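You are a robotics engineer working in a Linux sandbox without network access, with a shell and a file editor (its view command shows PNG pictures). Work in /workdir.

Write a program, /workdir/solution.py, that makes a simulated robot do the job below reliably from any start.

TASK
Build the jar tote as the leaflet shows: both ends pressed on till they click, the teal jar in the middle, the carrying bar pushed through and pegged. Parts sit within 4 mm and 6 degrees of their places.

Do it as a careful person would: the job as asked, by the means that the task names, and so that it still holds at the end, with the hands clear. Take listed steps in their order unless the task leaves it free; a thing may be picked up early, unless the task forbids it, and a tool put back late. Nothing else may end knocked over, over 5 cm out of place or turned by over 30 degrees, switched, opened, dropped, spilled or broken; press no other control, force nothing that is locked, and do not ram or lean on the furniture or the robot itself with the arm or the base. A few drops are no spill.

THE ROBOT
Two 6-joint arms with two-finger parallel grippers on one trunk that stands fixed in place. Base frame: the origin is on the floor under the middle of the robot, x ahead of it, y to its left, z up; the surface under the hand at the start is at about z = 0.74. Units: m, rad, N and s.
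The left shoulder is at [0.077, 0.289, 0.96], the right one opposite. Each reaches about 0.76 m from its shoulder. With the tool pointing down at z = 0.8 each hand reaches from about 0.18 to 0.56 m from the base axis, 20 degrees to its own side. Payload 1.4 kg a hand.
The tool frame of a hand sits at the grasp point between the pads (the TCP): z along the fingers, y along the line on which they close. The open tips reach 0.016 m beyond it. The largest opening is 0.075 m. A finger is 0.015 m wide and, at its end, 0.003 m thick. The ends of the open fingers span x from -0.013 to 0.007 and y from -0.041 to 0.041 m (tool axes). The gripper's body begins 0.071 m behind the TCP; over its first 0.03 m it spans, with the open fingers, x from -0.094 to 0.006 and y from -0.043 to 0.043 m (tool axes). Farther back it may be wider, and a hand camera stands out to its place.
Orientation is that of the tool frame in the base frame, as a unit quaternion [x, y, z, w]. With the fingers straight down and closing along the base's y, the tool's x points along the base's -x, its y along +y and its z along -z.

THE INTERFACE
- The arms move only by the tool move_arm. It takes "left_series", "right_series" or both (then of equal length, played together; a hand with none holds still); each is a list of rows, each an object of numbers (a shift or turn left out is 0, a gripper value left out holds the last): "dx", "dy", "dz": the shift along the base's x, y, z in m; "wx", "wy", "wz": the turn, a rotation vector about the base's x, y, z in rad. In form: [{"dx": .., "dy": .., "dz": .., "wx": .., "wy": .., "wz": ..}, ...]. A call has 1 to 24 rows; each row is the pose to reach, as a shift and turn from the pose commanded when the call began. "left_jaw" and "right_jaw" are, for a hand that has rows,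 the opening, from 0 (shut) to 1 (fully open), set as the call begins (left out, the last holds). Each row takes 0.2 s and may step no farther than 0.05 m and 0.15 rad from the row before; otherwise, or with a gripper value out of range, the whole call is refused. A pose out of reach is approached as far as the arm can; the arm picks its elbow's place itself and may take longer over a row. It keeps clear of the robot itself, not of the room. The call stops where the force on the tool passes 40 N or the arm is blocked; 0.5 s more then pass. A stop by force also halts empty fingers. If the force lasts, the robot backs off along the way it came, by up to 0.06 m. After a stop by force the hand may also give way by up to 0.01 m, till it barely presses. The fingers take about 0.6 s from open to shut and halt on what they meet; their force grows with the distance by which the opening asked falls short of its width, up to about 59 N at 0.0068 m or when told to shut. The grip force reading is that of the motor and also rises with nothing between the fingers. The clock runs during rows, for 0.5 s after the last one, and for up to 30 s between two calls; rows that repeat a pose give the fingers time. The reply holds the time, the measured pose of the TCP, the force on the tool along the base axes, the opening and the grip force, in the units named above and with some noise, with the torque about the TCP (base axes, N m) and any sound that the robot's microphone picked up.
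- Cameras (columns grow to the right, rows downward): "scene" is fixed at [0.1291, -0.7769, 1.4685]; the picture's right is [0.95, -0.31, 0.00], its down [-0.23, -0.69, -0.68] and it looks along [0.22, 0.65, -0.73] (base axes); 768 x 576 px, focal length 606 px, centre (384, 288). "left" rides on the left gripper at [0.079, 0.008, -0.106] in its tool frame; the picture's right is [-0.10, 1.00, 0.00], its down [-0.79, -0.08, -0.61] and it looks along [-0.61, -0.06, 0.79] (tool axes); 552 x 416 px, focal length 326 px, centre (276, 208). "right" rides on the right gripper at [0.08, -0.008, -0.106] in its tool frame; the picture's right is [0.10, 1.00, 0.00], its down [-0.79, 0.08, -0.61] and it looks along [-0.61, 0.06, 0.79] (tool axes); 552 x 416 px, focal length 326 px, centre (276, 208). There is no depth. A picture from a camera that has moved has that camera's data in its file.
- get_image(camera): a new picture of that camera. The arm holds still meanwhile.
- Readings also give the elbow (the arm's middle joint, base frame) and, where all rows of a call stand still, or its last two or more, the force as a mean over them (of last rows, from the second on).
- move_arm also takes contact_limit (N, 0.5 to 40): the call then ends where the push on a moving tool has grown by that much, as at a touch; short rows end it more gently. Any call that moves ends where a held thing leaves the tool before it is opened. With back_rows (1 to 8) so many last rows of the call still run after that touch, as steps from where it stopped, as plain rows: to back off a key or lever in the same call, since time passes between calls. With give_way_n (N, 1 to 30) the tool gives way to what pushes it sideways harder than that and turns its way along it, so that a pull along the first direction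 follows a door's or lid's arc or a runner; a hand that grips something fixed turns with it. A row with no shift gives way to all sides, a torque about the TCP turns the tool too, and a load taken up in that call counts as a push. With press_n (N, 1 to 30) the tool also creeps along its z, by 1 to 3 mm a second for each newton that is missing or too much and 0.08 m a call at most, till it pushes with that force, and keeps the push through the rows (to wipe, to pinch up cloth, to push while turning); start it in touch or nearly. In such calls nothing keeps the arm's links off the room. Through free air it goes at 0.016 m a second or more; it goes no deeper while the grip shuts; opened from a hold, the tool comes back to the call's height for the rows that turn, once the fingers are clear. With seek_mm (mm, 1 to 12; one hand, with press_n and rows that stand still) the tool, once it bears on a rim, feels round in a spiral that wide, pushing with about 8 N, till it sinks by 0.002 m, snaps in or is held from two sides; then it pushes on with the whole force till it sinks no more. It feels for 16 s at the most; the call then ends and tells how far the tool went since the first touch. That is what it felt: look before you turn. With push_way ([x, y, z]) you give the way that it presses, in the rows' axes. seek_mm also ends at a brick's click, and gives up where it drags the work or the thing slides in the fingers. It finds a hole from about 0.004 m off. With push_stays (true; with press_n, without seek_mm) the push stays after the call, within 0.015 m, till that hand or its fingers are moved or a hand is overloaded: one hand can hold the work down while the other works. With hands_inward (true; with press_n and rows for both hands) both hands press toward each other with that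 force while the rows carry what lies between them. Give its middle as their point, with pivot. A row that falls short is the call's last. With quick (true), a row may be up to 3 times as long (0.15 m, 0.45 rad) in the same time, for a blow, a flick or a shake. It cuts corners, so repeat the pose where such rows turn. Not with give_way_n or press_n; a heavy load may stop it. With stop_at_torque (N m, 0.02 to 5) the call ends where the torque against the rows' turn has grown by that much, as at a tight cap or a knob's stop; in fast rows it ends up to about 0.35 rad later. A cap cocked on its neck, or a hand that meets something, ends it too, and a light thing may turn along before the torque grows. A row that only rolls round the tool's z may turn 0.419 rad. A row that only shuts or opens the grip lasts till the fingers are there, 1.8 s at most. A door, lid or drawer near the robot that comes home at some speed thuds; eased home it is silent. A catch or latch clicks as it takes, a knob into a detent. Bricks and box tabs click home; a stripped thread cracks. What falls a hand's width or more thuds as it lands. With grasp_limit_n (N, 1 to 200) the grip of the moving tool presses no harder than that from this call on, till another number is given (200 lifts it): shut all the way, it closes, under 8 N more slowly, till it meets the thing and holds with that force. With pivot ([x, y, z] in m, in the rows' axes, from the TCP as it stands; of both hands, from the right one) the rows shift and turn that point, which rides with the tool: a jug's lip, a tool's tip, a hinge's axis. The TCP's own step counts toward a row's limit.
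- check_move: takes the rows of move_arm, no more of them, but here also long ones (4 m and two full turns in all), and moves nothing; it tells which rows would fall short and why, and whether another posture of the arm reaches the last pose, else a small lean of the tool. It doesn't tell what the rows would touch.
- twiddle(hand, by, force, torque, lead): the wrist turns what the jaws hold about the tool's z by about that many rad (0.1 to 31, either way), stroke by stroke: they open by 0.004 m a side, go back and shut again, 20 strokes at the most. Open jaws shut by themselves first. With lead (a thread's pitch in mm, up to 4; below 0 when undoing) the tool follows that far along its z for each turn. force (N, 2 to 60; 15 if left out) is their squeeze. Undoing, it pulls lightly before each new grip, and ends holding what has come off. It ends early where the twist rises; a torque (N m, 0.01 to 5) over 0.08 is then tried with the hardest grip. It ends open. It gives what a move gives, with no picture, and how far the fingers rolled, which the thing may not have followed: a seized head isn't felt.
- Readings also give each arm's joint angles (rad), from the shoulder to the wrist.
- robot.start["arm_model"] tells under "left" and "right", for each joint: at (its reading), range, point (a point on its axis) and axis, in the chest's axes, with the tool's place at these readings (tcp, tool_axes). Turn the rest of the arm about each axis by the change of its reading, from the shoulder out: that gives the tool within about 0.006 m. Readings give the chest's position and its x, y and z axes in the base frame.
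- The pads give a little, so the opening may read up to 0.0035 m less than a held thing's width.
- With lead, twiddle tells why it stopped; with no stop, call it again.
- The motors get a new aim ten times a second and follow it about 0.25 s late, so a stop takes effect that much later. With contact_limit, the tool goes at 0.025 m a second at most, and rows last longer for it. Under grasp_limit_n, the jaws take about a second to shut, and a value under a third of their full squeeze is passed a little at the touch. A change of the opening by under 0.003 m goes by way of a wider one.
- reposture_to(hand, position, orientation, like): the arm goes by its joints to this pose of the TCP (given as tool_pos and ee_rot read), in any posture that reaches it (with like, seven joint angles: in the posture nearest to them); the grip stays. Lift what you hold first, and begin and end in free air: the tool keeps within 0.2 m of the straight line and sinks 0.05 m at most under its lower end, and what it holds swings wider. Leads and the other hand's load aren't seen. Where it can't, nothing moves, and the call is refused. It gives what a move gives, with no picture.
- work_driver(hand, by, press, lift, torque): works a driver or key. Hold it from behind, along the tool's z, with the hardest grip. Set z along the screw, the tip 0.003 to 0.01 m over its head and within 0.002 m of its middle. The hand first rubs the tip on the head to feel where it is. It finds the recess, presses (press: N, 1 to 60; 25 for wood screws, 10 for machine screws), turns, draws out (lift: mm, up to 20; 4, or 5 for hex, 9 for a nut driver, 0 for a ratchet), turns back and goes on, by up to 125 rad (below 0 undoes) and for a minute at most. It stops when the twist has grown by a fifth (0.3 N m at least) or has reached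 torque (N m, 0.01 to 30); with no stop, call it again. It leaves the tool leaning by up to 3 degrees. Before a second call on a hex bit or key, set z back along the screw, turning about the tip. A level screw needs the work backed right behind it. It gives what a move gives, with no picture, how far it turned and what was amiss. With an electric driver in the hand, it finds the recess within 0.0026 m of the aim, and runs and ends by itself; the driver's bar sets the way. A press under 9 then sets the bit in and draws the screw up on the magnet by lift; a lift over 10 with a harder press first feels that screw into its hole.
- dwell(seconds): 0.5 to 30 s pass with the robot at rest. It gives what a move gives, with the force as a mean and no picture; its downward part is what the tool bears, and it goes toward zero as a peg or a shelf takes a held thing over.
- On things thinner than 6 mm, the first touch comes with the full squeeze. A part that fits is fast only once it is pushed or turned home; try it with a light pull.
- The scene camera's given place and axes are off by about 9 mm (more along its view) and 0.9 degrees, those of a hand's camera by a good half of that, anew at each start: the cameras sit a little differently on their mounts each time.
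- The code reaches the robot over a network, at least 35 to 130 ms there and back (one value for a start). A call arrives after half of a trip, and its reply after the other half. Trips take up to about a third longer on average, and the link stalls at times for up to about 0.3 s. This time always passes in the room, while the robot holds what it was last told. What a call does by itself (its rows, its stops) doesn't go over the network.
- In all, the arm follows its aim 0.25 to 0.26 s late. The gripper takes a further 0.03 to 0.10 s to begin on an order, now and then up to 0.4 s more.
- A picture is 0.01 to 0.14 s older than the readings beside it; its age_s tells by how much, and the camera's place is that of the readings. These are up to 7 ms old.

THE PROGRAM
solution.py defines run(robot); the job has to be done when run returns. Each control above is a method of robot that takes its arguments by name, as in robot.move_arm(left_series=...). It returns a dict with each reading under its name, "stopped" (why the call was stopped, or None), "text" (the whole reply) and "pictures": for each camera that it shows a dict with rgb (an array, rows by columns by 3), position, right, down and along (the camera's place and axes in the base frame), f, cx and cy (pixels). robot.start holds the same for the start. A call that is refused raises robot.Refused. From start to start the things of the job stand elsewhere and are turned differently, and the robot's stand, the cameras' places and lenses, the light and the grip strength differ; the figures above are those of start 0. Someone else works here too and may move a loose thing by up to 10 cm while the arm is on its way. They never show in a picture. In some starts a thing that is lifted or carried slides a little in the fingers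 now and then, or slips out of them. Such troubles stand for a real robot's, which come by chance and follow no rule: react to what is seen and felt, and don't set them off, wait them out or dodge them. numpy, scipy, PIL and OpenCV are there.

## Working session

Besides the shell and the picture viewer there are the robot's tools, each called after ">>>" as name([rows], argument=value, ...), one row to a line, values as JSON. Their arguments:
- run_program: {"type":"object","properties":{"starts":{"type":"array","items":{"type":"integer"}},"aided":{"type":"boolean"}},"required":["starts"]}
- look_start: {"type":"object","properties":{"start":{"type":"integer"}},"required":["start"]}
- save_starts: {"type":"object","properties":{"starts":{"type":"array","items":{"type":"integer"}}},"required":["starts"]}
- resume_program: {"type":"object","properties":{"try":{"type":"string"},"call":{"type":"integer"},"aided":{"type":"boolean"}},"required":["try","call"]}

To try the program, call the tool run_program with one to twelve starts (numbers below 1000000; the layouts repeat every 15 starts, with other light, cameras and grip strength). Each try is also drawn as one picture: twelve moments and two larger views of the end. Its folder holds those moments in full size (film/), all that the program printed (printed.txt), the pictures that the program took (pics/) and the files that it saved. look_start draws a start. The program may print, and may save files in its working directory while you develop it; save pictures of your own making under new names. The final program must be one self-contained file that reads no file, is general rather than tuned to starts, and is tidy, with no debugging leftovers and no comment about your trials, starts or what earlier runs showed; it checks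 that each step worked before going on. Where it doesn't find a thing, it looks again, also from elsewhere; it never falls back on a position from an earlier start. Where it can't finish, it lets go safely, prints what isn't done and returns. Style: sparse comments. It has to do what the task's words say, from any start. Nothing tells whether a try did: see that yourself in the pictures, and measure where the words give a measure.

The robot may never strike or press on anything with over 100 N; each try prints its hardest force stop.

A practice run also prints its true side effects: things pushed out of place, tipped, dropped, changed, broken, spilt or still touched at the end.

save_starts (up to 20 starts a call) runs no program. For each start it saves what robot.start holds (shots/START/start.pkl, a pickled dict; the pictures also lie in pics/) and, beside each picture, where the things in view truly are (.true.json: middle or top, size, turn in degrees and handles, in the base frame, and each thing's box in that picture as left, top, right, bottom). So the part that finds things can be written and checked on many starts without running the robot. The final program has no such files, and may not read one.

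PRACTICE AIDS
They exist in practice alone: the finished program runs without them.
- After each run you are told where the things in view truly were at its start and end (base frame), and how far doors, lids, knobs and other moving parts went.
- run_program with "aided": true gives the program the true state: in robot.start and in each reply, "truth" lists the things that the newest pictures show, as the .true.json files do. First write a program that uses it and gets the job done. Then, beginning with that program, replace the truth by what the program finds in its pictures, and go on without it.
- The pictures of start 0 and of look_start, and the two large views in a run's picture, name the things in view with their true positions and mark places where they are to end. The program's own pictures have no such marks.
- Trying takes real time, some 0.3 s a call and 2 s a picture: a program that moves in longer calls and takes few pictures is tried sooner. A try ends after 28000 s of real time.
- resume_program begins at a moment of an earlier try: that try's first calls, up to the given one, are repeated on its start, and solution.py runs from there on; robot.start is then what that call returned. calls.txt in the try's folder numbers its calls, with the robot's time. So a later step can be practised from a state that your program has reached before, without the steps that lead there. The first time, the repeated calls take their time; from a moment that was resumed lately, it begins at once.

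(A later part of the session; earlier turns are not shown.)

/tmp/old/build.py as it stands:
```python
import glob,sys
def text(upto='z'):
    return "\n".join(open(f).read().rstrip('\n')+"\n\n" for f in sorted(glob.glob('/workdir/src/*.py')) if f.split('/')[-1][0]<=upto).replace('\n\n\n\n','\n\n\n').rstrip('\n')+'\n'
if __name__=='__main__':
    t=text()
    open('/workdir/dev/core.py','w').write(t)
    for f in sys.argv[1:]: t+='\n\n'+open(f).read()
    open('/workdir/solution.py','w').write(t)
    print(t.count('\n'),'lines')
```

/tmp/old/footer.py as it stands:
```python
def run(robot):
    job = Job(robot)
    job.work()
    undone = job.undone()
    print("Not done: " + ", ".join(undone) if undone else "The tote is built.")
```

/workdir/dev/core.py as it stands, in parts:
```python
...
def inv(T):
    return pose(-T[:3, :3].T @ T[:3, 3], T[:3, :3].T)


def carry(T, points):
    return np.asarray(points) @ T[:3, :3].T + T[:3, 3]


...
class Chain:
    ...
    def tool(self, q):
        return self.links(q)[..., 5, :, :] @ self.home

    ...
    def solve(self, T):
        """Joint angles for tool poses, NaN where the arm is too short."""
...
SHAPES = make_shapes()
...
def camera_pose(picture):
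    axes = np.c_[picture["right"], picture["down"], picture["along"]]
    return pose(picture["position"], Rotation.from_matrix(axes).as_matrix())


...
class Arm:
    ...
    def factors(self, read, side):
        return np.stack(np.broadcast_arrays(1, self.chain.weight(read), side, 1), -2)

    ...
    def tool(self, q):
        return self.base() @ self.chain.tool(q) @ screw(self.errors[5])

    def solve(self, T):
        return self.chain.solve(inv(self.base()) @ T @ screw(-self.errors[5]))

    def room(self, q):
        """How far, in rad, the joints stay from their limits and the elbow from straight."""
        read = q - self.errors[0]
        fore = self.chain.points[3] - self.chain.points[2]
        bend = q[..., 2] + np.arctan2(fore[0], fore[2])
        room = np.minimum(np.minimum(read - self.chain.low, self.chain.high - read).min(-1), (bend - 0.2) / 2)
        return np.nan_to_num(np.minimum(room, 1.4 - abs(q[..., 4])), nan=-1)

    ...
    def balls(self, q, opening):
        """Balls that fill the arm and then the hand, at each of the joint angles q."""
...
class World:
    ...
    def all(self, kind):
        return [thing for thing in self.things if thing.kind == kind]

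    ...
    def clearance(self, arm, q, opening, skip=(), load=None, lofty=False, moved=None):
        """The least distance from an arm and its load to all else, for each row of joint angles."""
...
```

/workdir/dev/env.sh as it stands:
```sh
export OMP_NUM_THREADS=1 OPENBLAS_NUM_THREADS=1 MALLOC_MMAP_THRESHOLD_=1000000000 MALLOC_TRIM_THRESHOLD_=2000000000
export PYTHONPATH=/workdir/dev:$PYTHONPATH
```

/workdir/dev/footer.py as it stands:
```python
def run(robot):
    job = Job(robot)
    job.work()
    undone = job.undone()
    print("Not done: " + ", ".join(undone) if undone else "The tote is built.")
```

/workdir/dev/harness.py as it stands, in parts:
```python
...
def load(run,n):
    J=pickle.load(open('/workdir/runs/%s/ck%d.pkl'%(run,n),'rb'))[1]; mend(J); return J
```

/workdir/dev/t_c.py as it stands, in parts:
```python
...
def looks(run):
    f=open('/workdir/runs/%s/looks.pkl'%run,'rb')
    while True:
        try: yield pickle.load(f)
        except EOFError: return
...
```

View /workdir/dev/m1.png

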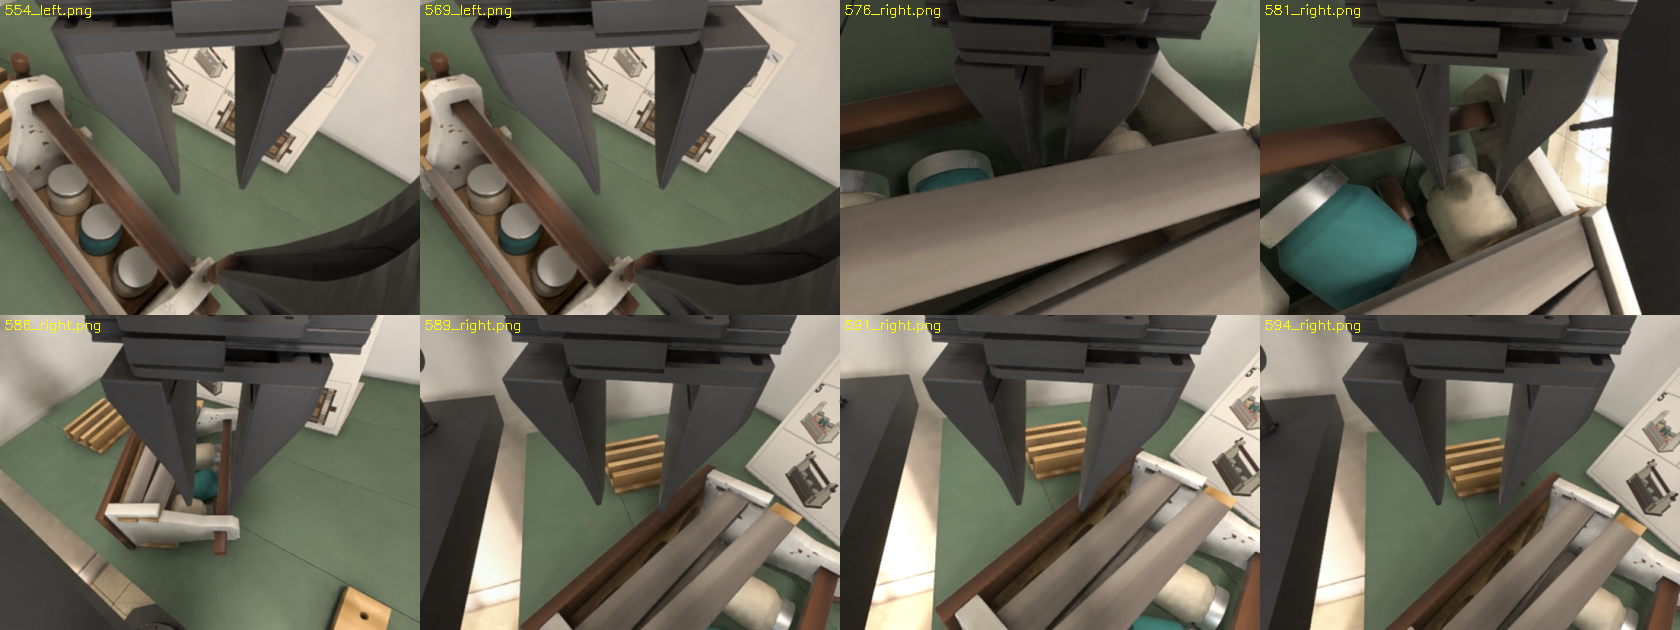

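```bash
cd /workdir/dev; . ./env.sh; cp ../solution.py ../final_037.py; python build.py
```

```text
2618 lines
```

>>> run_program(starts=[252,254,250], aided=true)

```text
start 252: the program ran to its end; ended at 864 s after 441 calls; force stops 0; side effects: none; picture: runs/038_start252/film.png
truly, at the start (base frame, m): tote floor middle [0.319, 0.024, 0.751], turned -113.0 degrees; turned peg middle [0.283, -0.411, 0.766], turned 26.0 degrees; turned peg middle [0.278, -0.313, 0.766], turned -93.0 degrees; side slat middle [0.476, 0.023, 0.754], turned -79.0 degrees; side slat middle [0.586, 0.013, 0.754], turned -89.0 degrees; side slat middle [0.27, 0.322, 0.754], turned 87.0 degrees; side slat middle [0.456, 0.37, 0.754], turned -180.0 degrees; painted jar middle [0.49, -0.283, 0.77], turned -35.0 degrees; painted jar middle [0.283, -0.261, 0.77], turned -168.0 degrees; painted jar middle [0.374, -0.267, 0.77], turned -22.0 degrees; carrying bar middle [0.376, -0.147, 0.748], turned -2.0 degrees; tote end middle [0.411, 0.289, 0.833], turned -88.0 degrees; tote end middle [0.414, 0.219, 0.833], turned -88.0 degrees; slotted stand middle [0.413, 0.254, 0.758], turned -88.0 degrees; peg block middle [0.295, -0.355, 0.754], turned -90.0 degrees; leaflet middle [0.711, -0.024, 0.873], turned -89.0 degrees
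truly, at the end (base frame, m): tote floor middle [0.319, 0.024, 0.751], turned -113.0 degrees; turned peg middle [0.268, -0.098, 0.91], turned 175.0 degrees; turned peg middle [0.37, 0.144, 0.91], turned -88.0 degrees; side slat middle [0.28, 0.041, 0.808], turned -113.0 degrees; side slat middle [0.359, 0.008, 0.808], turned -113.0 degrees; side slat middle [0.28, 0.041, 0.78], turned -113.0 degrees; side slat middle [0.359, 0.008, 0.78], turned 67.0 degrees; painted jar middle [0.346, 0.088, 0.782], turned 110.0 degrees; painted jar middle [0.319, 0.025, 0.782], turned -143.0 degrees; carrying bar middle [0.319, 0.023, 0.897], turned 67.0 degrees; tote end middle [0.363, 0.13, 0.838], turned 67.0 degrees; tote end middle [0.274, -0.082, 0.838], turned -113.0 degrees; slotted stand middle [0.413, 0.254, 0.758], turned -88.0 degrees; peg block middle [0.295, -0.355, 0.754], turned -90.0 degrees; small pink t-shirt middle [0.372, -0.556, 0.766]
441 UNDONE [] troubles 0 MB 158

start 254: the program ran to its end; ended at 3726 s after 1470 calls; force stops 0; side effects: none; picture: runs/038_start254/film.png
truly, at the start (base frame, m): tote floor middle [0.422, -0.08, 0.751], turned -90.0 degrees; turned peg middle [0.35, -0.337, 0.766], turned 25.0 degrees; turned peg middle [0.399, -0.284, 0.766], turned 71.0 degrees; side slat middle [0.304, -0.05, 0.754], turned 91.0 degrees; side slat middle [0.522, -0.068, 0.754], turned -82.0 degrees; side slat middle [0.302, 0.252, 0.754], turned -94.0 degrees; side slat middle [0.443, 0.25, 0.754], turned 100.0 degrees; painted jar middle [0.544, -0.342, 0.77], turned 20.0 degrees; painted jar middle [0.296, -0.294, 0.77], turned -91.0 degrees; painted jar middle [0.462, -0.36, 0.77], turned -34.0 degrees;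 carrying bar middle [0.45, -0.245, 0.748], turned 0.0 degrees; tote end middle [0.567, 0.265, 0.833], turned -86.0 degrees; tote end middle [0.572, 0.195, 0.833], turned -86.0 degrees; peg block middle [0.345, -0.405, 0.754], turned -90.0 degrees; slotted stand middle [0.57, 0.23, 0.758], turned -86.0 degrees; leaflet middle [0.714, -0.1, 0.873], turned -89.0 degrees
truly, at the end (base frame, m): tote floor middle [0.419, -0.081, 0.751], turned -90.0 degrees; turned peg middle [0.421, -0.144, 0.912], turned 175.0 degrees; turned peg middle [0.419, 0.053, 0.91], turned 90.0 degrees; side slat middle [0.461, -0.081, 0.78], turned 89.0 degrees; side slat middle [0.375, -0.081, 0.808], turned 90.0 degrees; side slat middle [0.375, -0.08, 0.78], turned 90.0 degrees; side slat middle [0.461, -0.081, 0.808], turned 89.0 degrees; painted jar middle [0.417, -0.149, 0.782], turned 6.0 degrees; painted jar middle [0.417, -0.081, 0.782], turned -90.0 degrees; painted jar middle [0.419, -0.013, 0.782], turned 38.0 degrees; carrying bar middle [0.418, -0.079, 0.897], turned -90.0 degrees; tote end middle [0.419, 0.034, 0.838], turned -91.0 degrees; tote end middle [0.418, -0.196, 0.838], turned -90.0 degrees; peg block middle [0.345, -0.405, 0.754], turned -90.0 degrees; small pink t-shirt middle [0.422, -0.606, 0.766]; slotted stand middle [0.569, 0.23, 0.758], turned -86.0 degrees
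468 TROUBLE the peg did not stay in its place
741 TROUBLE no peg was in sight
866 TROUBLE no peg was in sight
986 TROUBLE no peg was in sight
1104 TROUBLE no peg was in sight
1239 TROUBLE no peg was in sight
1356 TROUBLE no peg was in sight
1469 TROUBLE no peg was in sight
1470 UNDONE ['peg'] troubles 8 MB 160

start 250: the program ran to its end; ended at 373 s after 160 calls; force stops 0; side effects: tt end1 is still touched; picture: runs/038_start250/film.png
truly, at the start (base frame, m): tote floor middle [0.422, -0.079, 0.751], turned -91.0 degrees; turned peg middle [0.296, -0.146, 0.766], turned 76.0 degrees; turned peg middle [0.299, -0.476, 0.766], turned -126.0 degrees; side slat middle [0.552, -0.05, 0.754], turned 93.0 degrees; side slat middle [0.616, -0.087, 0.754], turned -95.0 degrees; side slat middle [0.287, 0.134, 0.754], turned -93.0 degrees; side slat middle [0.354, 0.225, 0.754], turned -87.0 degrees; painted jar middle [0.57, -0.322, 0.77], turned 25.0 degrees; painted jar middle [0.34, -0.313, 0.77], turned 63.0 degrees; painted jar middle [0.452, -0.367, 0.77], turned -31.0 degrees; carrying bar middle [0.505, -0.246, 0.748], turned 1.0 degrees; tote end middle [0.524, 0.238, 0.833], turned -62.0 degrees; tote end middle [0.557, 0.176, 0.833], turned -62.0 degrees; slotted stand middle [0.54, 0.207, 0.758], turned -62.0 degrees; peg block middle [0.345, -0.405, 0.754], turned -90.0 degrees
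truly, at the end (base frame, m): tote floor middle [0.421, -0.079, 0.751], turned -91.0 degrees; turned peg middle [0.296, -0.146, 0.766], turned 76.0 degrees; turned peg middle [0.299, -0.476, 0.766], turned -126.0 degrees; side slat middle [0.552, -0.05, 0.754], turned 93.0 degrees; side slat middle [0.639, -0.092, 0.746], turned -102.0 degrees; side slat middle [0.287, 0.134, 0.754], turned -93.0 degrees; side slat middle [0.354, 0.225, 0.754], turned -87.0 degrees; painted jar middle [0.57, -0.322, 0.77], turned 25.0 degrees; painted jar middle [0.34, -0.313, 0.77], turned 63.0 degrees; painted jar middle [0.452, -0.367, 0.77], turned -31.0 degrees; carrying bar middle [0.505, -0.246, 0.748], turned 1.0 degrees; tote end middle [0.42, -0.194, 0.838], turned -91.0 degrees; tote end middle [0.381, 0.045, 0.974], turned -151.0 degrees; peg block middle [0.345, -0.405, 0.754], turned -90.0 degrees; small pink t-shirt middle [0.422, -0.606, 0.766]
75 TROUBLE the left arm was stopped: stopped in row 11 (left hand): the held thing left the tool; the
132 TROUBLE the end is not where it was
140 TROUBLE the end is not where it was
148 TROUBLE the end is not where it was
158 TROUBLE the end is not where it was
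158 TROUBLE no free spot for the end
158 TROUBLE no free spot for the end
158 TROUBLE no free spot for the end
158 TROUBLE no free spot for the end
160 UNDONE ['end', 'lower slat', 'lower slat', 'upper slat', 'upper slat', 'jar', 'teal jar', 'jar',  troubles 8 MB 203
```

```bash
cd /workdir/runs/038_start250; awk -F'[][ ]' '$2>=56' live.txt | cut -c1-200
```

```text
[59 t110 c19] look left flo?* end+*0.98/1.0/196
[60 t110 c19] look right flo+*0.94/0.6/290 sla+0.96/0.9/27 sla+0.99/0.9/103 bar+0.88/0.9/134 end+*0.95/1.0/210
[60 t110 c19] left [ 0.  0. -0.  0.  0.  0.] 0 True
[60 t110 c19] == checkpoint 1
[60 t110 c19] holes 4 [ 0. -0.  1.]
[60 t110 c19] plan end 0.2896 left [  0.   0. 146.] [ 0.5   0.   -0.87] tip 0
[65 t127 c20] look left end+*0.95/1.0/229
[65 t127 c20] confirm [-0.4   0.43 -0.25]
[67 t130 c20] look left sta+0.90/0.5/15 end+*0.98/1.0/300
[67 t130 c20] confirm [-0.79 -0.41 -0.27]
[71 t136 c20] at grasp [-3.2  0.4 -3.1 -0.   0.6  0.1]
[72 t138 c20] width 0.0434
[74 t141 c20]    wide end 0.45 328 -> 0.92 301 [ -0.8 -15.2   6.1   0.3  -0.   -0. ]
[74 t141 c20] look left end+*0.92/1.0/301
[74 t141 c20] hold [ 2.3  0.1 12.2 -0.1 -0.5  0. ]
[74 t141 c20] == checkpoint 2
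[74 t141 c20] holes 4 [ 0. -0.  1.]
[75 t144 c20]    >> stopped in row 11 (left hand): the held thing left the tool; the commanded pose is now the measured one {'stopped in row 11 (left hand)': 'the held thing left the tool; the command
[75 t144 c20] TROUBLE the left arm was stopped: stopped in row 11 (left hand): the held thing left the tool; the commanded pose is now the measured one
[75 t144 c20] == checkpoint 3
[75 t144 c20] lost end [0.45 0.05 0.92]
[78 t149 c21]    wide slat 0.33 72 -> 0.70 72 [ 7.7  6.3  8.7 -0.1 -8.1  6. ]
[88 t175 c31]    wide slat 0.63 90 -> 0.77 89 [-0.2  1.   1.4 -0.1  3.1 -1.7]
[93 t191 c37]    wide slat 0.80 117 -> 0.88 115 [-5.3 -3.7 -4.   0.1 -0.5  0.3]
[93 t191 c38] found end [0.59 0.06 0.77] [-0.95 -0.32 -0.03] 1.01 0.95 113 merit 0.10 1
[95 t199 c39] watch 285 [0.54 0.54 0.55 0.64]
[98 t205 c40] look left flo+*0.84/0.5/333 sla-0.41/0.3/74 bar+0.68/0.4/40 sta+0.87/0.7/358 end+*1.00/1.0/110
[98 t205 c40] watch 258 [0.49 0.56 0.59 0.61]
[100 t211 c41] look left flo+*0.91/0.6/311 sla-0.55/0.4/87 sla+0.88/0.9/54 bar+0.93/0.3/15 sta+0.92/0.7/152 end+*0.99/1.0/196
[100 t211 c41] verified end 2 0 0.3312 [0.59 0.06 0.77] [-0.94 -0.33 -0.03]
[100 t211 c41] holes 4 [ 0. -0.  1.]
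[100 t211 c44] plan end 9.163 left [ 0. 48.  8.] [ 0.   -0.94  0.34] tip 0
[103 t222 c44] look left sla?0.40/0.4/45 sla+0.91/0.8/32 sta+0.83/0.8/274 end+*0.88/0.9/143
[103 t222 c44] confirm [-0.52  0.92  0.07]
[105 t224 c45] look left sla?0.28/0.2/41 sla+0.93/0.8/22 sta+0.80/0.7/309 end+*0.93/0.9/145
[105 t224 c45] confirm [-0.23  0.28 -0.03]
[106 t227 c45] at grasp [ 0.1 -1.3  0.4 -0.2 -0.3  0.1]
[107 t228 c45] width 0.0155
[109 t231 c45] look left sla+0.97/0.8/43 sta+0.79/0.9/321 end-*0.30/0.9/162
[109 t231 c45] hold [ 0.5  0.  -0.8 -0.   0.1  0. ]
[109 t231 c45] == checkpoint 4
[109 t231 c45] lost slat [ 0.63 -0.09  0.75]
[114 t247 c46] look right flo+0.91/0.6/472 sla+*1.01/0.8/126 sla+*1.00/0.7/108 sla+*1.00/0.8/105 bar+*0.90/0.9/122 jar+1.00/0.9/68 peg+0.94/0.7/31 sta+0.93/0.8/47 tea+0.89/0.8/64 jar+0.86/0.6/30 end?0
[116 t252 c47] look right flo+0.96/0.6/338 sla+*1.00/0.8/127 sla+*0.98/0.8/96 sla+*0.99/0.8/102 bar+*1.04/0.9/38 sta+0.92/0.9/196 end?0.18/0.9/52
[116 t252 c49] found slat [ 0.64 -0.09  0.75] [0.01 1.   0.02] 0.95 0.79 122 merit 0.12 0.25
[116 t252 c50] watch 107 [0.79 0.97 1.08 1.16]
[119 t261 c50] look right flo+*0.94/0.6/319 sla+0.84/0.8/95 bar+0.97/0.8/169 sla+*0.99/0.8/107
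[119 t261 c50] watch 122 [0.71 0.73 0.74 0.75]
[123 t273 c51] look right flo+*0.91/0.8/284 sla+0.92/0.9/186 bar+0.94/0.5/105 sla+*1.00/0.9/199
[123 t273 c51] verified slat 2 0 0.3914 [ 0.64 -0.09  0.75] [0. 1. 0.]
[123 t273 c51] holes 4 [ 0. -0.  1.]
[123 t273 c53] regrasp 3.25 inf 93
[128 t288 c53] look left end+*0.72/0.8/140
[131 t295 c53] look right end-*0.13/0.9/245
[131 t295 c53] confirm [ 0.69 -0.97 -1.67]
[132 t297 c53] TROUBLE the end is not where it was
[132 t297 c53] == checkpoint 5
[132 t297 c53] holes 4 [ 0. -0.  1.]
[132 t297 c55] regrasp 3.25 inf 80
[136 t308 c55] look left end+*0.65/0.9/140
[139 t315 c56] look right end-*0.06/0.9/223
[139 t315 c56] confirm [ 0.25 -1.51 -0.6 ]
[140 t316 c56] TROUBLE the end is not where it was
[140 t316 c56] == checkpoint 6
[140 t316 c56] holes 4 [ 0. -0.  1.]
[140 t316 c57] regrasp 3.25 inf 69
[144 t329 c57]    wide end 0.49 141 -> 0.79 151 [ -1.2 -18.1  -7.2   1.9  -0.6  -0.3]
[144 t329 c58] look left end+*0.79/0.9/151
[147 t335 c58] look right end-*0.19/0.9/245
[147 t335 c58] confirm [-0.04 -0.82 -1.68]
[148 t337 c58] TROUBLE the end is not where it was
[148 t337 c58] == checkpoint 7
[148 t337 c58] holes 4 [ 0. -0.  1.]
[148 t337 c60] regrasp 3.25 inf 88
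[152 t348 c60] look left end+*0.80/0.9/162
[155 t354 c60]    wide end 0.27 232 -> 0.94 242 [13.1  7.3  0.9 -0.1  5.4 10.3]
[155 t354 c60] look right end+*0.94/0.9/242
[155 t354 c60] confirm [-1.12 -8.4  -2.37]
[157 t358 c61] look right end-*0.47/0.8/296
[157 t358 c61] confirm [ 1.32 -0.38 -0.2 ]
[158 t363 c61] TROUBLE the end is not where it was
[158 t363 c61] == checkpoint 8
[158 t363 c61] holes 4 [ 0. -0.  1.]
[158 t363 c62] regrasp 15 inf 78
[158 t363 c62] TROUBLE no free spot for the end
[158 t363 c62] == checkpoint 9
[158 t363 c62] holes 4 [ 0. -0.  1.]
[158 t363 c63] regrasp 15 inf 79
[158 t363 c63] TROUBLE no free spot for the end
[158 t363 c63] == checkpoint 10
[158 t363 c63] holes 4 [ 0. -0.  1.]
[158 t363 c64] regrasp 15 inf 97
[158 t363 c64] TROUBLE no free spot for the end
[158 t363 c65] regrasp 15 inf 71
[158 t363 c65] TROUBLE no free spot for the end
[160 t373 c65] UNDONE ['end', 'lower slat', 'lower slat', 'upper slat', 'upper slat', 'jar', 'teal jar', 'jar', "bar's first end", 'peg', 'peg'] troubles 8 MB 203
```

```bash
cd /workdir/dev; cat looks.py; cat t_c.py
```

```text
"looks.py run size n1 n2 ... : overlays of logged looks; n:x,y,half crops"
from dv import *
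import sys,glob
def load_looks(run):
    f=open(f'/workdir/runs/{run}/looks.pkl','rb'); L={}
    while True:
        try: r=pickle.load(f); L[r['n']]=r
        except Exception: return L
def pic(r): return dict(rgb=cv2.imdecode(r['jpg'],1),f=r['f'],cx=r['cx'],cy=r['cy'])
def blockers(r,i): return ([(SHAPES[t[0]],t[2],.0007) for j,t in enumerate(r['things']) if j!=i]+[(s,T,.001) for o,T in r['arms'] for s in (fingers(round(o/MM)),PALM)],r['balls'])
def render(r,s=2,plain=False,before=False):
    p=pic(r); v=Lens(p); col={'+':(0,255,255),'-':(0,0,255),'?':(255,0,255),' ':(255,255,0)}
    items=[] if plain else [(SHAPES[t[0]],t[1] if before else t[2],blockers(r,i),col[t[3]]) for i,t in enumerate(r['things'])]
    return draw(p['rgb'],v,items,s,r['cam']!='scene')
if __name__=='__main__':
    L=load_looks(sys.argv[1]); size=int(sys.argv[2]); ims=[]
    for a in sys.argv[3:] or [str(n) for n in L]:
        plain='p' in a; before='b' in a; a=a.replace('p','').replace('b',''); n=int(a.split(':')[0]); r=L[n]
        if ':' in a:
            x,y,h=map(float,a.split(':')[1].split(',')); s=max(2,int(size/(2*h*552))); im=render(r,s,plain,before); H,W=im.shape[:2]
            im=cv2.getRectSubPix(im,(int(2*h*W),int(1.5*h*W)),(x*W,y*H))
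        else: im=render(r,1 if size<500 else 2,plain,before)
        im=cv2.resize(im,(size,size*3//4),interpolation=cv2.INTER_AREA).copy(); cv2.putText(im,f"{n} {r['cam']}",(4,14),0,.45,(0,255,255),1); ims.append(im)
    k=max(1,min(len(ims),1700//size))
    while len(ims)%k: ims.append(ims[0]*0)
    cv2.imwrite('/workdir/dev/m1.png',np.vstack([np.hstack(ims[i:i+k]) for i in range(0,len(ims),k)]))
from dv import *
import sys
def looks(run):
    f=open('/workdir/runs/%s/looks.pkl'%run,'rb')
    while True:
        try: yield pickle.load(f)
        except EOFError: return
if __name__=='__main__':
  for run in sys.argv[1:]:
    print('==',run); last=None
    for L in looks(run):
        th=L['things']; fl=[t for t in th if t[0]=='floor']; bar=[t for t in th if t[0]=='bar']
        if not fl or not bar: continue
        F=fl[0][2]; b=inv(F)@bar[0][2]
        if abs(b[0,3])>.012 or b[2,3]<.15: continue
        Fw=L['eye']@F; tr={}
        for t in L['truth'] or []: tr.setdefault(t['name'],[]).append(t)
        def loc(n):
            if 'tote floor' not in tr: return []
            f=tr['tote floor'][0]; d=Fw[:3,0]
            return [round(float((np.array(t['centre'])-f['centre'])@d*1e3),1) for k in tr if n in k for t in tr[k] if t['centre'][2]>.82 and abs(np.cross(np.array(t['centre'])-f['centre'],d)[2])<.01]
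        pegs=[round((inv(F)@t[2])[0,3]*1e3,1) for t in th if t[0]=='peg' and (inv(F)@t[2])[2,3]>.1 and abs((inv(F)@t[2])[1,3])<.01]
        print(L['n'],L['cam'][0],bar[0][3],'bar %.1f'%(b[0,3]*1e3),'true',loc('bar'),'pegs',pegs,'true',loc('peg'),'ends',[round(carry(inv(F)@t[2],(0,0,.146))[0]*1e3,1) for t in th if t[0]=='end'])
```

```bash
cd /workdir/dev; . ./env.sh; python looks.py 038_start250 420 74 103 105 109 109p 116 128 131 144 147 152 157
```

```text
(no output)
```

View /workdir/dev/m1.png

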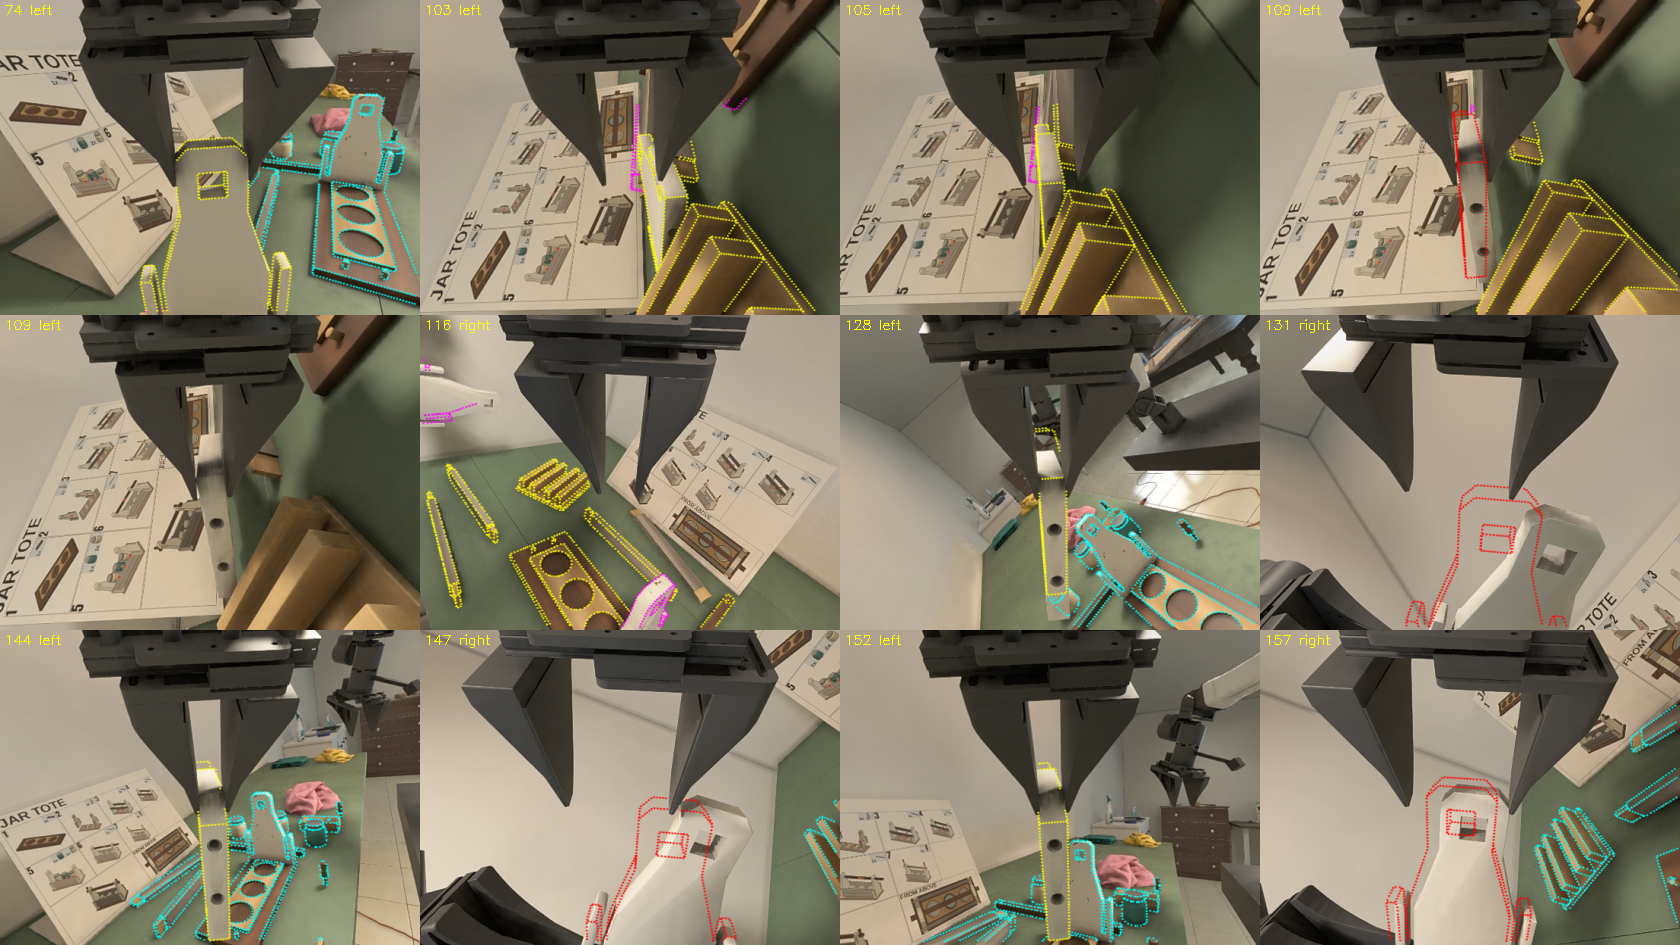

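```bash
cd /workdir/runs/038_start254; awk -F'[][ ]' '$2>=400 && $2<=480' live.txt | cut -c1-200
```

```text
[401 t778 c96] look right flo+0.86/0.6/126 peg+*0.76/0.6/88 peg+0.96/0.8/72
[401 t778 c96] confirm [ 0.22 -1.24 -0.89]
[402 t781 c96] at grasp [ 0.1  0.5  0.4  0.1 -0.1  0.1]
[403 t783 c96] width 0.0124
[405 t786 c96] look right flo+0.87/0.6/347 peg+*0.84/0.6/63
[405 t786 c96] hold [-0.1 -0.3  0.   0.3 -0.7 -0.1]
[405 t786 c96] == checkpoint 24
[405 t786 c96] holes 4 [0. 0. 1.]
[408 t796 c97] look right flo+1.02/0.9/91 bar+*0.99/0.7/19 peg+*0.97/0.6/64
[408 t796 c97]    hover [[-2.2, -2.0, 0.6]] tilt [-0.4 -0.  -0.3] sd 0.92  F [-6.6 -4.8 -3.1]
[410 t798 c97] look right flo+0.98/1.0/110 bar+*1.00/0.9/26 peg+*0.92/0.5/62
[410 t798 c98] watch 100 [0.48 0.52 0.52 0.53]
[413 t806 c98] look left flo+0.82/0.8/280 bar+*0.89/0.8/80 peg+*0.99/0.8/109
[413 t806 c98]    view [[0.7, -1.4, 1.0]] tilt [ 0.4 -0.3  0.1] sd 0.26  F [2.5 3.2 0.9]
[413 t806 c98]    high [[0.7, -1.4, 1.0]] tilt [ 0.4 -0.3  0.1] sd 0.26  F [2.5 3.2 0.9]
[414 t808 c98]    near [[-0.6, 0.3, -2.5]] tilt [-0.1  0.2 -0. ] sd 0.61  F [-0.2  0.   1.8]
[415 t808 c99] look left flo+0.78/0.8/267 bar+*0.95/0.9/72 peg+*1.01/0.8/94
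[415 t808 c99]    seen [[-0.2, -0.3, -1.8]] tilt [-0.3  0.2 -0. ] sd 0.39  F [-0.2  0.   1.8]
[417 t817 c99]    in [[0.4, 0.8, -2.1]] tilt [-0.2 -0.1  0.1] sd 0.58  F [2.6 3.6 1.1]
[418 t817 c99] look left flo+0.80/0.8/269 bar+*0.95/0.9/72 peg+*0.98/0.8/77
[418 t817 c99]    seen [[1.0, -0.0, -2.3]] tilt [-0.1 -0.1  0.2] sd 0.59  F [2.6 3.6 1.1]
[419 t822 c99]    in [[0.1, -0.1, 0.5]] tilt [ 0.1 -0.1  0.3] sd 0.66  F [3.5 2.  1.7]
[420 t822 c99] look left flo+0.80/0.8/281 bar+*0.88/0.8/75 peg+*0.99/0.8/67
[420 t822 c99]    seen [[-0.4, 0.7, 0.7]] tilt [ 0.2 -0.2  0.2] sd 0.64  F [3.5 2.  1.7]
[421 t824 c99]    in [[-0.2, 0.5, 0.4]] tilt [ 0.1 -0.1  0.1] sd 0.83  F [3.  2.7 1.1]
[422 t824 c100] look left flo+0.78/0.8/271 bar+*0.96/0.9/59 peg+*0.96/0.7/40
[422 t824 c100]    seen [[0.3, 0.2, 0.5]] tilt [ 0.2 -0.1  0.1] sd 0.73  F [3.  2.7 1.1]
[426 t831 c100] look right flo+1.01/1.0/103 bar+*0.95/0.9/22 peg+*0.90/0.9/43
[427 t831 c100] look left flo+0.79/0.8/276 bar+*0.96/0.9/59 peg+*0.97/0.8/94
[427 t831 c100] left [ 0.2 -0.2 -0.3  1.3  0.9  0. ] 0 True
[427 t831 c100] == checkpoint 25
[427 t831 c100] holes 4 [-0.   -0.01  1.  ]
[427 t831 c101] plan peg 1.578 right [ 3.06  0.   47.57] [-0.77  0.   -0.64] tip 0
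[432 t849 c101] look right peg+*0.84/0.5/54 blo+0.91/0.8/156
[432 t849 c101] confirm [-0.95 -2.62 -0.47]
[434 t852 c102] look right peg+*0.81/0.5/62 blo+0.93/0.8/189
[434 t852 c102] confirm [-0.17 -1.27 -0.16]
[436 t856 c102] at grasp [ 0.1  0.1 -0.1 -0.  -0.2  0. ]
[437 t858 c102] width 0.0125
[439 t862 c102] look right peg+*0.71/0.5/36 blo+0.91/0.8/162
[439 t862 c102] hold [-0.3 -0.1 -0.6  0.1  0.5  0. ]
[439 t862 c102] == checkpoint 26
[439 t862 c102] holes 4 [-0.   -0.01  1.  ]
[444 t878 c103] look right flo+0.71/0.6/667 bar+*0.98/0.9/131 peg+*0.72/0.6/35
[444 t878 c103]    hover [[0.6, 1.3, -1.4]] tilt [0.7 0.2 0.1] sd 0.43  F [-0.4  1.1  0.7]
[446 t880 c103] look right flo+0.76/0.6/679 bar+*0.96/0.9/123 peg+*0.71/0.7/36
[446 t880 c103]    high [[0.4, 0.2, -2.4]] tilt [-0.4  0.3 -0.2] sd 0.31  F [-1.5 -0.3  0.4]
[447 t882 c103]    near [[0.7, 0.1, 0.3]] tilt [-0.1  0.2 -0.2] sd 0.41  F [-0.8 -1.4  1.3]
[448 t882 c103]    wide peg 0.58 34 -> 0.93 31 [-0.2 -1.6  6.8  0.9  0.1  0.1]
[448 t882 c103] look right flo+0.78/0.6/699 bar+*0.95/0.8/110 peg+*0.93/0.7/31
[448 t882 c103]    seen [[-2.6, 0.4, -6.2]] tilt [-0.1  1.2 -0.3] sd 0.85  F [-0.8 -1.4  1.3]
[450 t886 c103]    near [[-0.1, -0.2, 0.7]] tilt [ 0.5 -0.1 -0.2] sd 0.87  F [ 0.6 -0.2  0.6]
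[451 t886 c104] look right flo+0.76/0.6/710 bar+*0.97/0.9/113 peg+*0.88/0.7/34
[451 t886 c104]    seen [[0.0, 0.1, -0.6]] tilt [ 0.5 -0.6 -0.1] sd 0.62  F [ 0.6 -0.2  0.6]
[453 t893 c104]    in [[0.2, 0.3, 1.5]] tilt [ 0.4 -0.   0. ] sd 0.65  F [ 1.2  0.1 -0.4]
[454 t893 c104] look right flo+0.77/0.6/705 bar+*0.98/0.9/114 peg+*0.82/0.7/31
[454 t893 c104]    seen [[1.7, 0.8, 2.1]] tilt [0.4 0.1 0.1] sd 0.56  F [ 1.2  0.1 -0.4]
[455 t896 c104]    in [[0.5, 1.2, 3.6]] tilt [ 0.4  0.2 -0. ] sd 0.59  F [ 1.7 -0.2  3.4]
[456 t896 c104] look right flo+0.78/0.5/688 bar+*0.95/0.9/108 peg+*0.80/0.7/31
[456 t896 c104]    seen [[1.5, 1.5, 3.7]] tilt [ 0.5  0.3 -0. ] sd 0.52  F [ 1.7 -0.2  3.4]
[457 t898 c104]    in [[-1.1, 2.2, 12.4]] tilt [ 0.4  1.6 -0.8] sd 0.60  F [ 0.8 -1.8  5. ]
[458 t898 c105] look right flo+0.80/0.5/698 bar+*0.94/0.9/117 peg+*0.87/0.7/32
[458 t898 c105]    seen [[-2.5, 1.8, 12.7]] tilt [-0.1  1.7 -1.1] sd 0.49  F [ 0.8 -1.8  5. ]
[462 t904 c105] look right flo+0.71/0.6/634 bar+*0.92/0.8/137 peg+*0.61/0.6/41
[462 t904 c106] watch 374 [0.66 0.67 0.69 0.7 ]
[465 t913 c107] look right flo+*0.86/0.9/414 peg-*0.30/0.0/43
[465 t913 c108] watch 206 [0.98 0.98 0.99 1.  ]
[468 t921 c108] look left flo+*0.85/0.8/688 peg-*0.14/0.4/25
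[468 t921 c108] left [ 3.   0.   0.1  1.   1.7 -0. ] 2 True
[468 t921 c108] TROUBLE the peg did not stay in its place
[468 t921 c108] == checkpoint 27
```

```bash
cd /workdir/dev; . ./env.sh; python looks.py 038_start254 420 444 446p:.5,.7,.16 446:.5,.7,.16 448:.5,.7,.16 451:.5,.7,.16 454p:.5,.7,.16 456p:.5,.7,.16 456:.5,.7,.16 458p:.5,.7,.16 462p:.5,.7,.16 465 468; python - <<'E'
from t_c import *
for L in looks('038_start254'):
    if 444<=L['n']<=468:
        tr=[t for t in L['truth'] if 'peg' in t['name'] and 'block' not in t['name'] or 'bar' in t['name']]
        est=[(t[0],(carry(L['eye']@t[2],SHAPES[t[0]].middle)*1e3).round(1).tolist()) for t in L['things'] if t[0] in('peg','bar','floor')]
        print(L['n'],[(t['name'][-3:],t['centre'],t['tilt']) for t in tr],est)
E
```

```text
444 [('peg', [0.418, -0.212, 0.952], 1), ('peg', [0.419, 0.052, 0.91], 0), ('bar', [0.418, -0.079, 0.897], 0)] [('floor', [420.9, -81.8, 751.7]), ('bar', [420.5, -81.0, 897.4]), ('peg', [422.4, 50.3, 909.4]), ('peg', [420.5, -213.6, 952.3])]
446 [('peg', [0.417, -0.212, 0.942], 1), ('peg', [0.419, 0.052, 0.91], 0), ('bar', [0.418, -0.079, 0.897], 0)] [('floor', [420.9, -81.9, 751.7]), ('bar', [420.5, -80.9, 897.6]), ('peg', [422.2, 50.5, 909.4]), ('peg', [419.7, -213.4, 941.7])]
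448 [('peg', [0.417, -0.212, 0.936], 1), ('peg', [0.419, 0.052, 0.91], 0), ('bar', [0.418, -0.079, 0.897], 0)] [('floor', [420.9, -82.0, 751.7]), ('bar', [420.5, -81.0, 897.7]), ('peg', [422.1, 50.5, 909.4]), ('peg', [419.7, -210.8, 929.0])]
451 [('peg', [0.417, -0.214, 0.943], 2), ('peg', [0.419, 0.052, 0.91], 0), ('bar', [0.418, -0.079, 0.897], 0)] [('floor', [420.9, -82.1, 751.7]), ('bar', [420.5, -81.0, 897.7]), ('peg', [422.1, 50.5, 909.4]), ('peg', [419.1, -212.6, 934.5])]
454 [('peg', [0.417, -0.215, 0.937], 1), ('peg', [0.419, 0.052, 0.91], 0), ('bar', [0.418, -0.079, 0.897], 0)] [('floor', [420.8, -82.5, 751.7]), ('bar', [420.4, -79.8, 897.7]), ('peg', [422.0, 50.2, 909.4]), ('peg', [419.7, -213.4, 928.7])]
456 [('peg', [0.418, -0.218, 0.932], 1), ('peg', [0.419, 0.053, 0.91], 0), ('bar', [0.418, -0.079, 0.897], 0)] [('floor', [421.0, -82.1, 751.7]), ('bar', [420.5, -82.8, 897.6]), ('peg', [422.2, 48.1, 909.4]), ('peg', [420.3, -216.4, 923.8])]
458 [('peg', [0.418, -0.215, 0.932], 0), ('peg', [0.419, 0.053, 0.91], 0), ('bar', [0.418, -0.079, 0.897], 0)] [('floor', [421.1, -82.5, 751.7]), ('bar', [420.5, -83.1, 897.6]), ('peg', [422.1, 49.2, 909.4]), ('peg', [421.2, -213.4, 923.3])]
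462 [('peg', [0.421, -0.144, 0.912], 90), ('peg', [0.419, 0.053, 0.91], 0), ('bar', [0.418, -0.079, 0.897], 0)] [('floor', [421.3, -82.7, 751.7]), ('bar', [420.7, -81.0, 897.6]), ('peg', [422.7, 48.2, 909.4]), ('peg', [420.1, -217.7, 911.3])]
465 [('peg', [0.421, -0.144, 0.912], 90), ('peg', [0.419, 0.053, 0.91], 0), ('bar', [0.418, -0.079, 0.897], 0)] [('floor', [420.9, -82.8, 751.7]), ('bar', [420.4, -81.0, 897.6]), ('peg', [422.2, 48.1, 909.4]), ('peg', [419.9, -217.7, 911.3])]
468 [('peg', [0.421, -0.144, 0.912], 90), ('peg', [0.419, 0.053, 0.91], 0), ('bar', [0.418, -0.079, 0.897], 0)] [('floor', [420.9, -82.9, 751.7]), ('bar', [420.4, -81.1, 897.6]), ('peg', [422.2, 48.0, 909.4]), ('peg', [419.7, -217.8, 910.0])]
```

View /workdir/dev/m1.png

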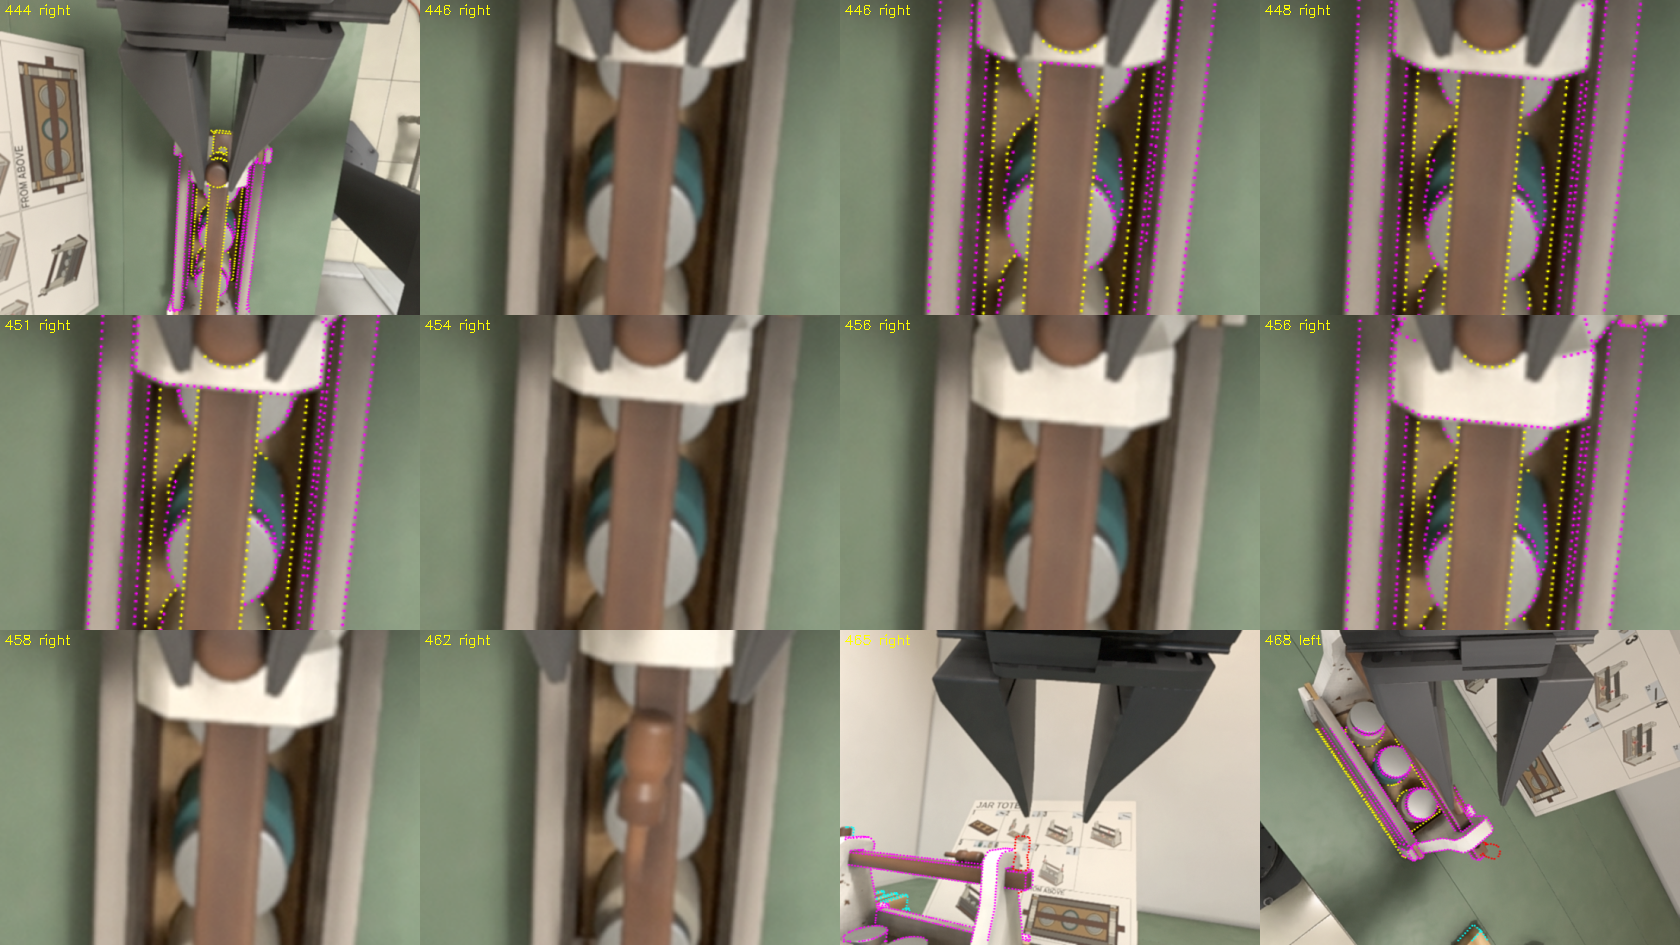

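```bash
cd /workdir/dev; . ./env.sh; ls ../runs/038_start252/ck*.pkl | tr '\n' ' '; cat > t_q.py <<'E'
from harness import *
import json,glob
np.set_printoptions(precision=3,suppress=True,linewidth=200)
ck=sorted(int(f.split('ck')[-1][:-4]) for f in glob.glob('/workdir/runs/038_start252/ck*.pkl'))
J=load('038_start252',ck[-3]); w=J.world; a=w.arms[1]
print('low',a.chain.low,'high',a.chain.high,'err',a.errors[0])
for n in (509,514,516,530,532,533,553,576,581):
    p=json.load(open('/workdir/runs/037_start252/pics/%d_right.json'%n)); T=camera_pose(p)@inv(a.camera.given); q=a.chain.solve(T)
    qt=q+(a.factors(q,np.zeros(6))*a.errors[:4]).sum(0)
    b=a.balls(qt[None],0.0125)[0]
    print(n,T[:3,3],q,'room %.3f'%a.room(qt),'clear %.4f'%w.clearance(a,qt[None],0.0125,w.all('peg'),moved={w.arms[0]:w.arms[0].rest})[0], 'true tcp',a.tool(qt)[:3,3])
E
python t_q.py
```

```text
../runs/038_start252/ck112.pkl ../runs/038_start252/ck122.pkl ../runs/038_start252/ck142.pkl ../runs/038_start252/ck154.pkl ../runs/038_start252/ck172.pkl ../runs/038_start252/ck184.pkl ../runs/038_start252/ck207.pkl ../runs/038_start252/ck219.pkl ../runs/038_start252/ck235.pkl ../runs/038_start252/ck245.pkl ../runs/038_start252/ck258.pkl ../runs/038_start252/ck267.pkl ../runs/038_start252/ck27.pkl ../runs/038_start252/ck285.pkl ../runs/038_start252/ck299.pkl ../runs/038_start252/ck323.pkl ../runs/038_start252/ck333.pkl ../runs/038_start252/ck356.pkl ../runs/038_start252/ck36.pkl ../runs/038_start252/ck369.pkl ../runs/038_start252/ck393.pkl ../runs/038_start252/ck403.pkl ../runs/038_start252/ck427.pkl ../runs/038_start252/ck52.pkl ../runs/038_start252/ck62.pkl ../runs/038_start252/ck82.pkl ../runs/038_start252/ck94.pkl low [-2.583 -1.536 -1.536 -3.107 -1.536 -2.059] high [ 3.019  2.059  1.484 -0.035  1.536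  2.059] err [-0.007 -0.001 -0.001 -0.047  0.019  0.037]
509 [ 0.283 -0.403  0.837] [-0.001  0.095  0.907 -0.982 -0.901 -1.565] room 0.495 clear 0.0281 true tcp [ 0.281 -0.402  0.838]
514 [ 0.271 -0.101  0.974] [ 0.58  -0.453  0.795 -1.099  0.407  0.378] room 0.689 clear 0.0281 true tcp [ 0.267 -0.097  0.984]
516 [ 0.274 -0.103  0.967] [ 0.558 -0.441  0.819 -1.13   0.431  0.403] room 0.665 clear 0.0281 true tcp [ 0.27  -0.099  0.976]
530 [ 0.279 -0.095  0.962] [ 0.567 -0.442  0.869 -1.238  0.435  0.386] room 0.615 clear 0.0281 true tcp [ 0.274 -0.092  0.972]
532 [ 0.279 -0.099  0.965] [ 0.558 -0.417  0.814 -1.152  0.436  0.4  ] room 0.671 clear 0.0281 true tcp [ 0.274 -0.096  0.975]
533 [ 0.278 -0.099  0.965] [ 0.559 -0.417  0.814 -1.152  0.436  0.4  ] room 0.671 clear 0.0281 true tcp [ 0.274 -0.095  0.975]
553 [ 0.278 -0.098  0.961] [ 0.508 -0.479  0.942 -1.324  0.532  0.376] room 0.543 clear 0.0281 true tcp [ 0.273 -0.096  0.971]
576 [ 0.395 -0.093  0.784] [ 0.222  0.979 -0.112 -0.462  0.581 -1.654] room 0.406 clear 0.0265 true tcp [ 0.395 -0.094  0.784]
581 [ 0.354 -0.125  0.815] [ 0.172  0.99  -0.146 -0.106  0.536 -1.644] room 0.077 clear 0.0189 true tcp [ 0.353 -0.125  0.812]
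```

View /workdir/runs/037_start252/film/08_1023s.png

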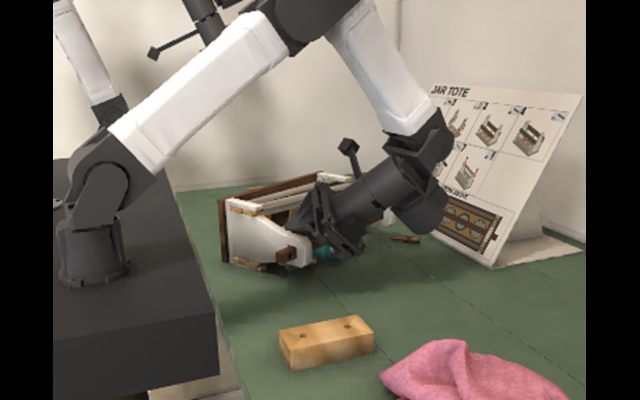

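```bash
cd /workdir/dev; . ./env.sh; python - <<'E'
import cv2,numpy as np
P='/workdir/runs/037_start252/pics/'
def crop(f,x,y,h,size=560):
    im=cv2.imread(P+f+'.png')[::-1,::-1]; H,W=im.shape[:2]
    c=cv2.getRectSubPix(np.ascontiguousarray(im),(int(2*h*W),int(1.5*h*W)),(x*W,y*H)); c=cv2.resize(c,(size,size*3//4),interpolation=cv2.INTER_CUBIC); cv2.putText(c,f,(4,14),0,.5,(0,255,255),1); return c
ims=[crop('497_left',.7,.72,.3),crop('514_right',.5,.78,.16),crop('530_right',.5,.78,.16),crop('537_left',.5,.82,.14),crop('551_left',.5,.82,.14),crop('569_left',.5,.82,.14)]
cv2.imwrite('m1.png',np.vstack([np.hstack(ims[:3]),np.hstack(ims[3:])]))
E
```

```text
(no output)
```

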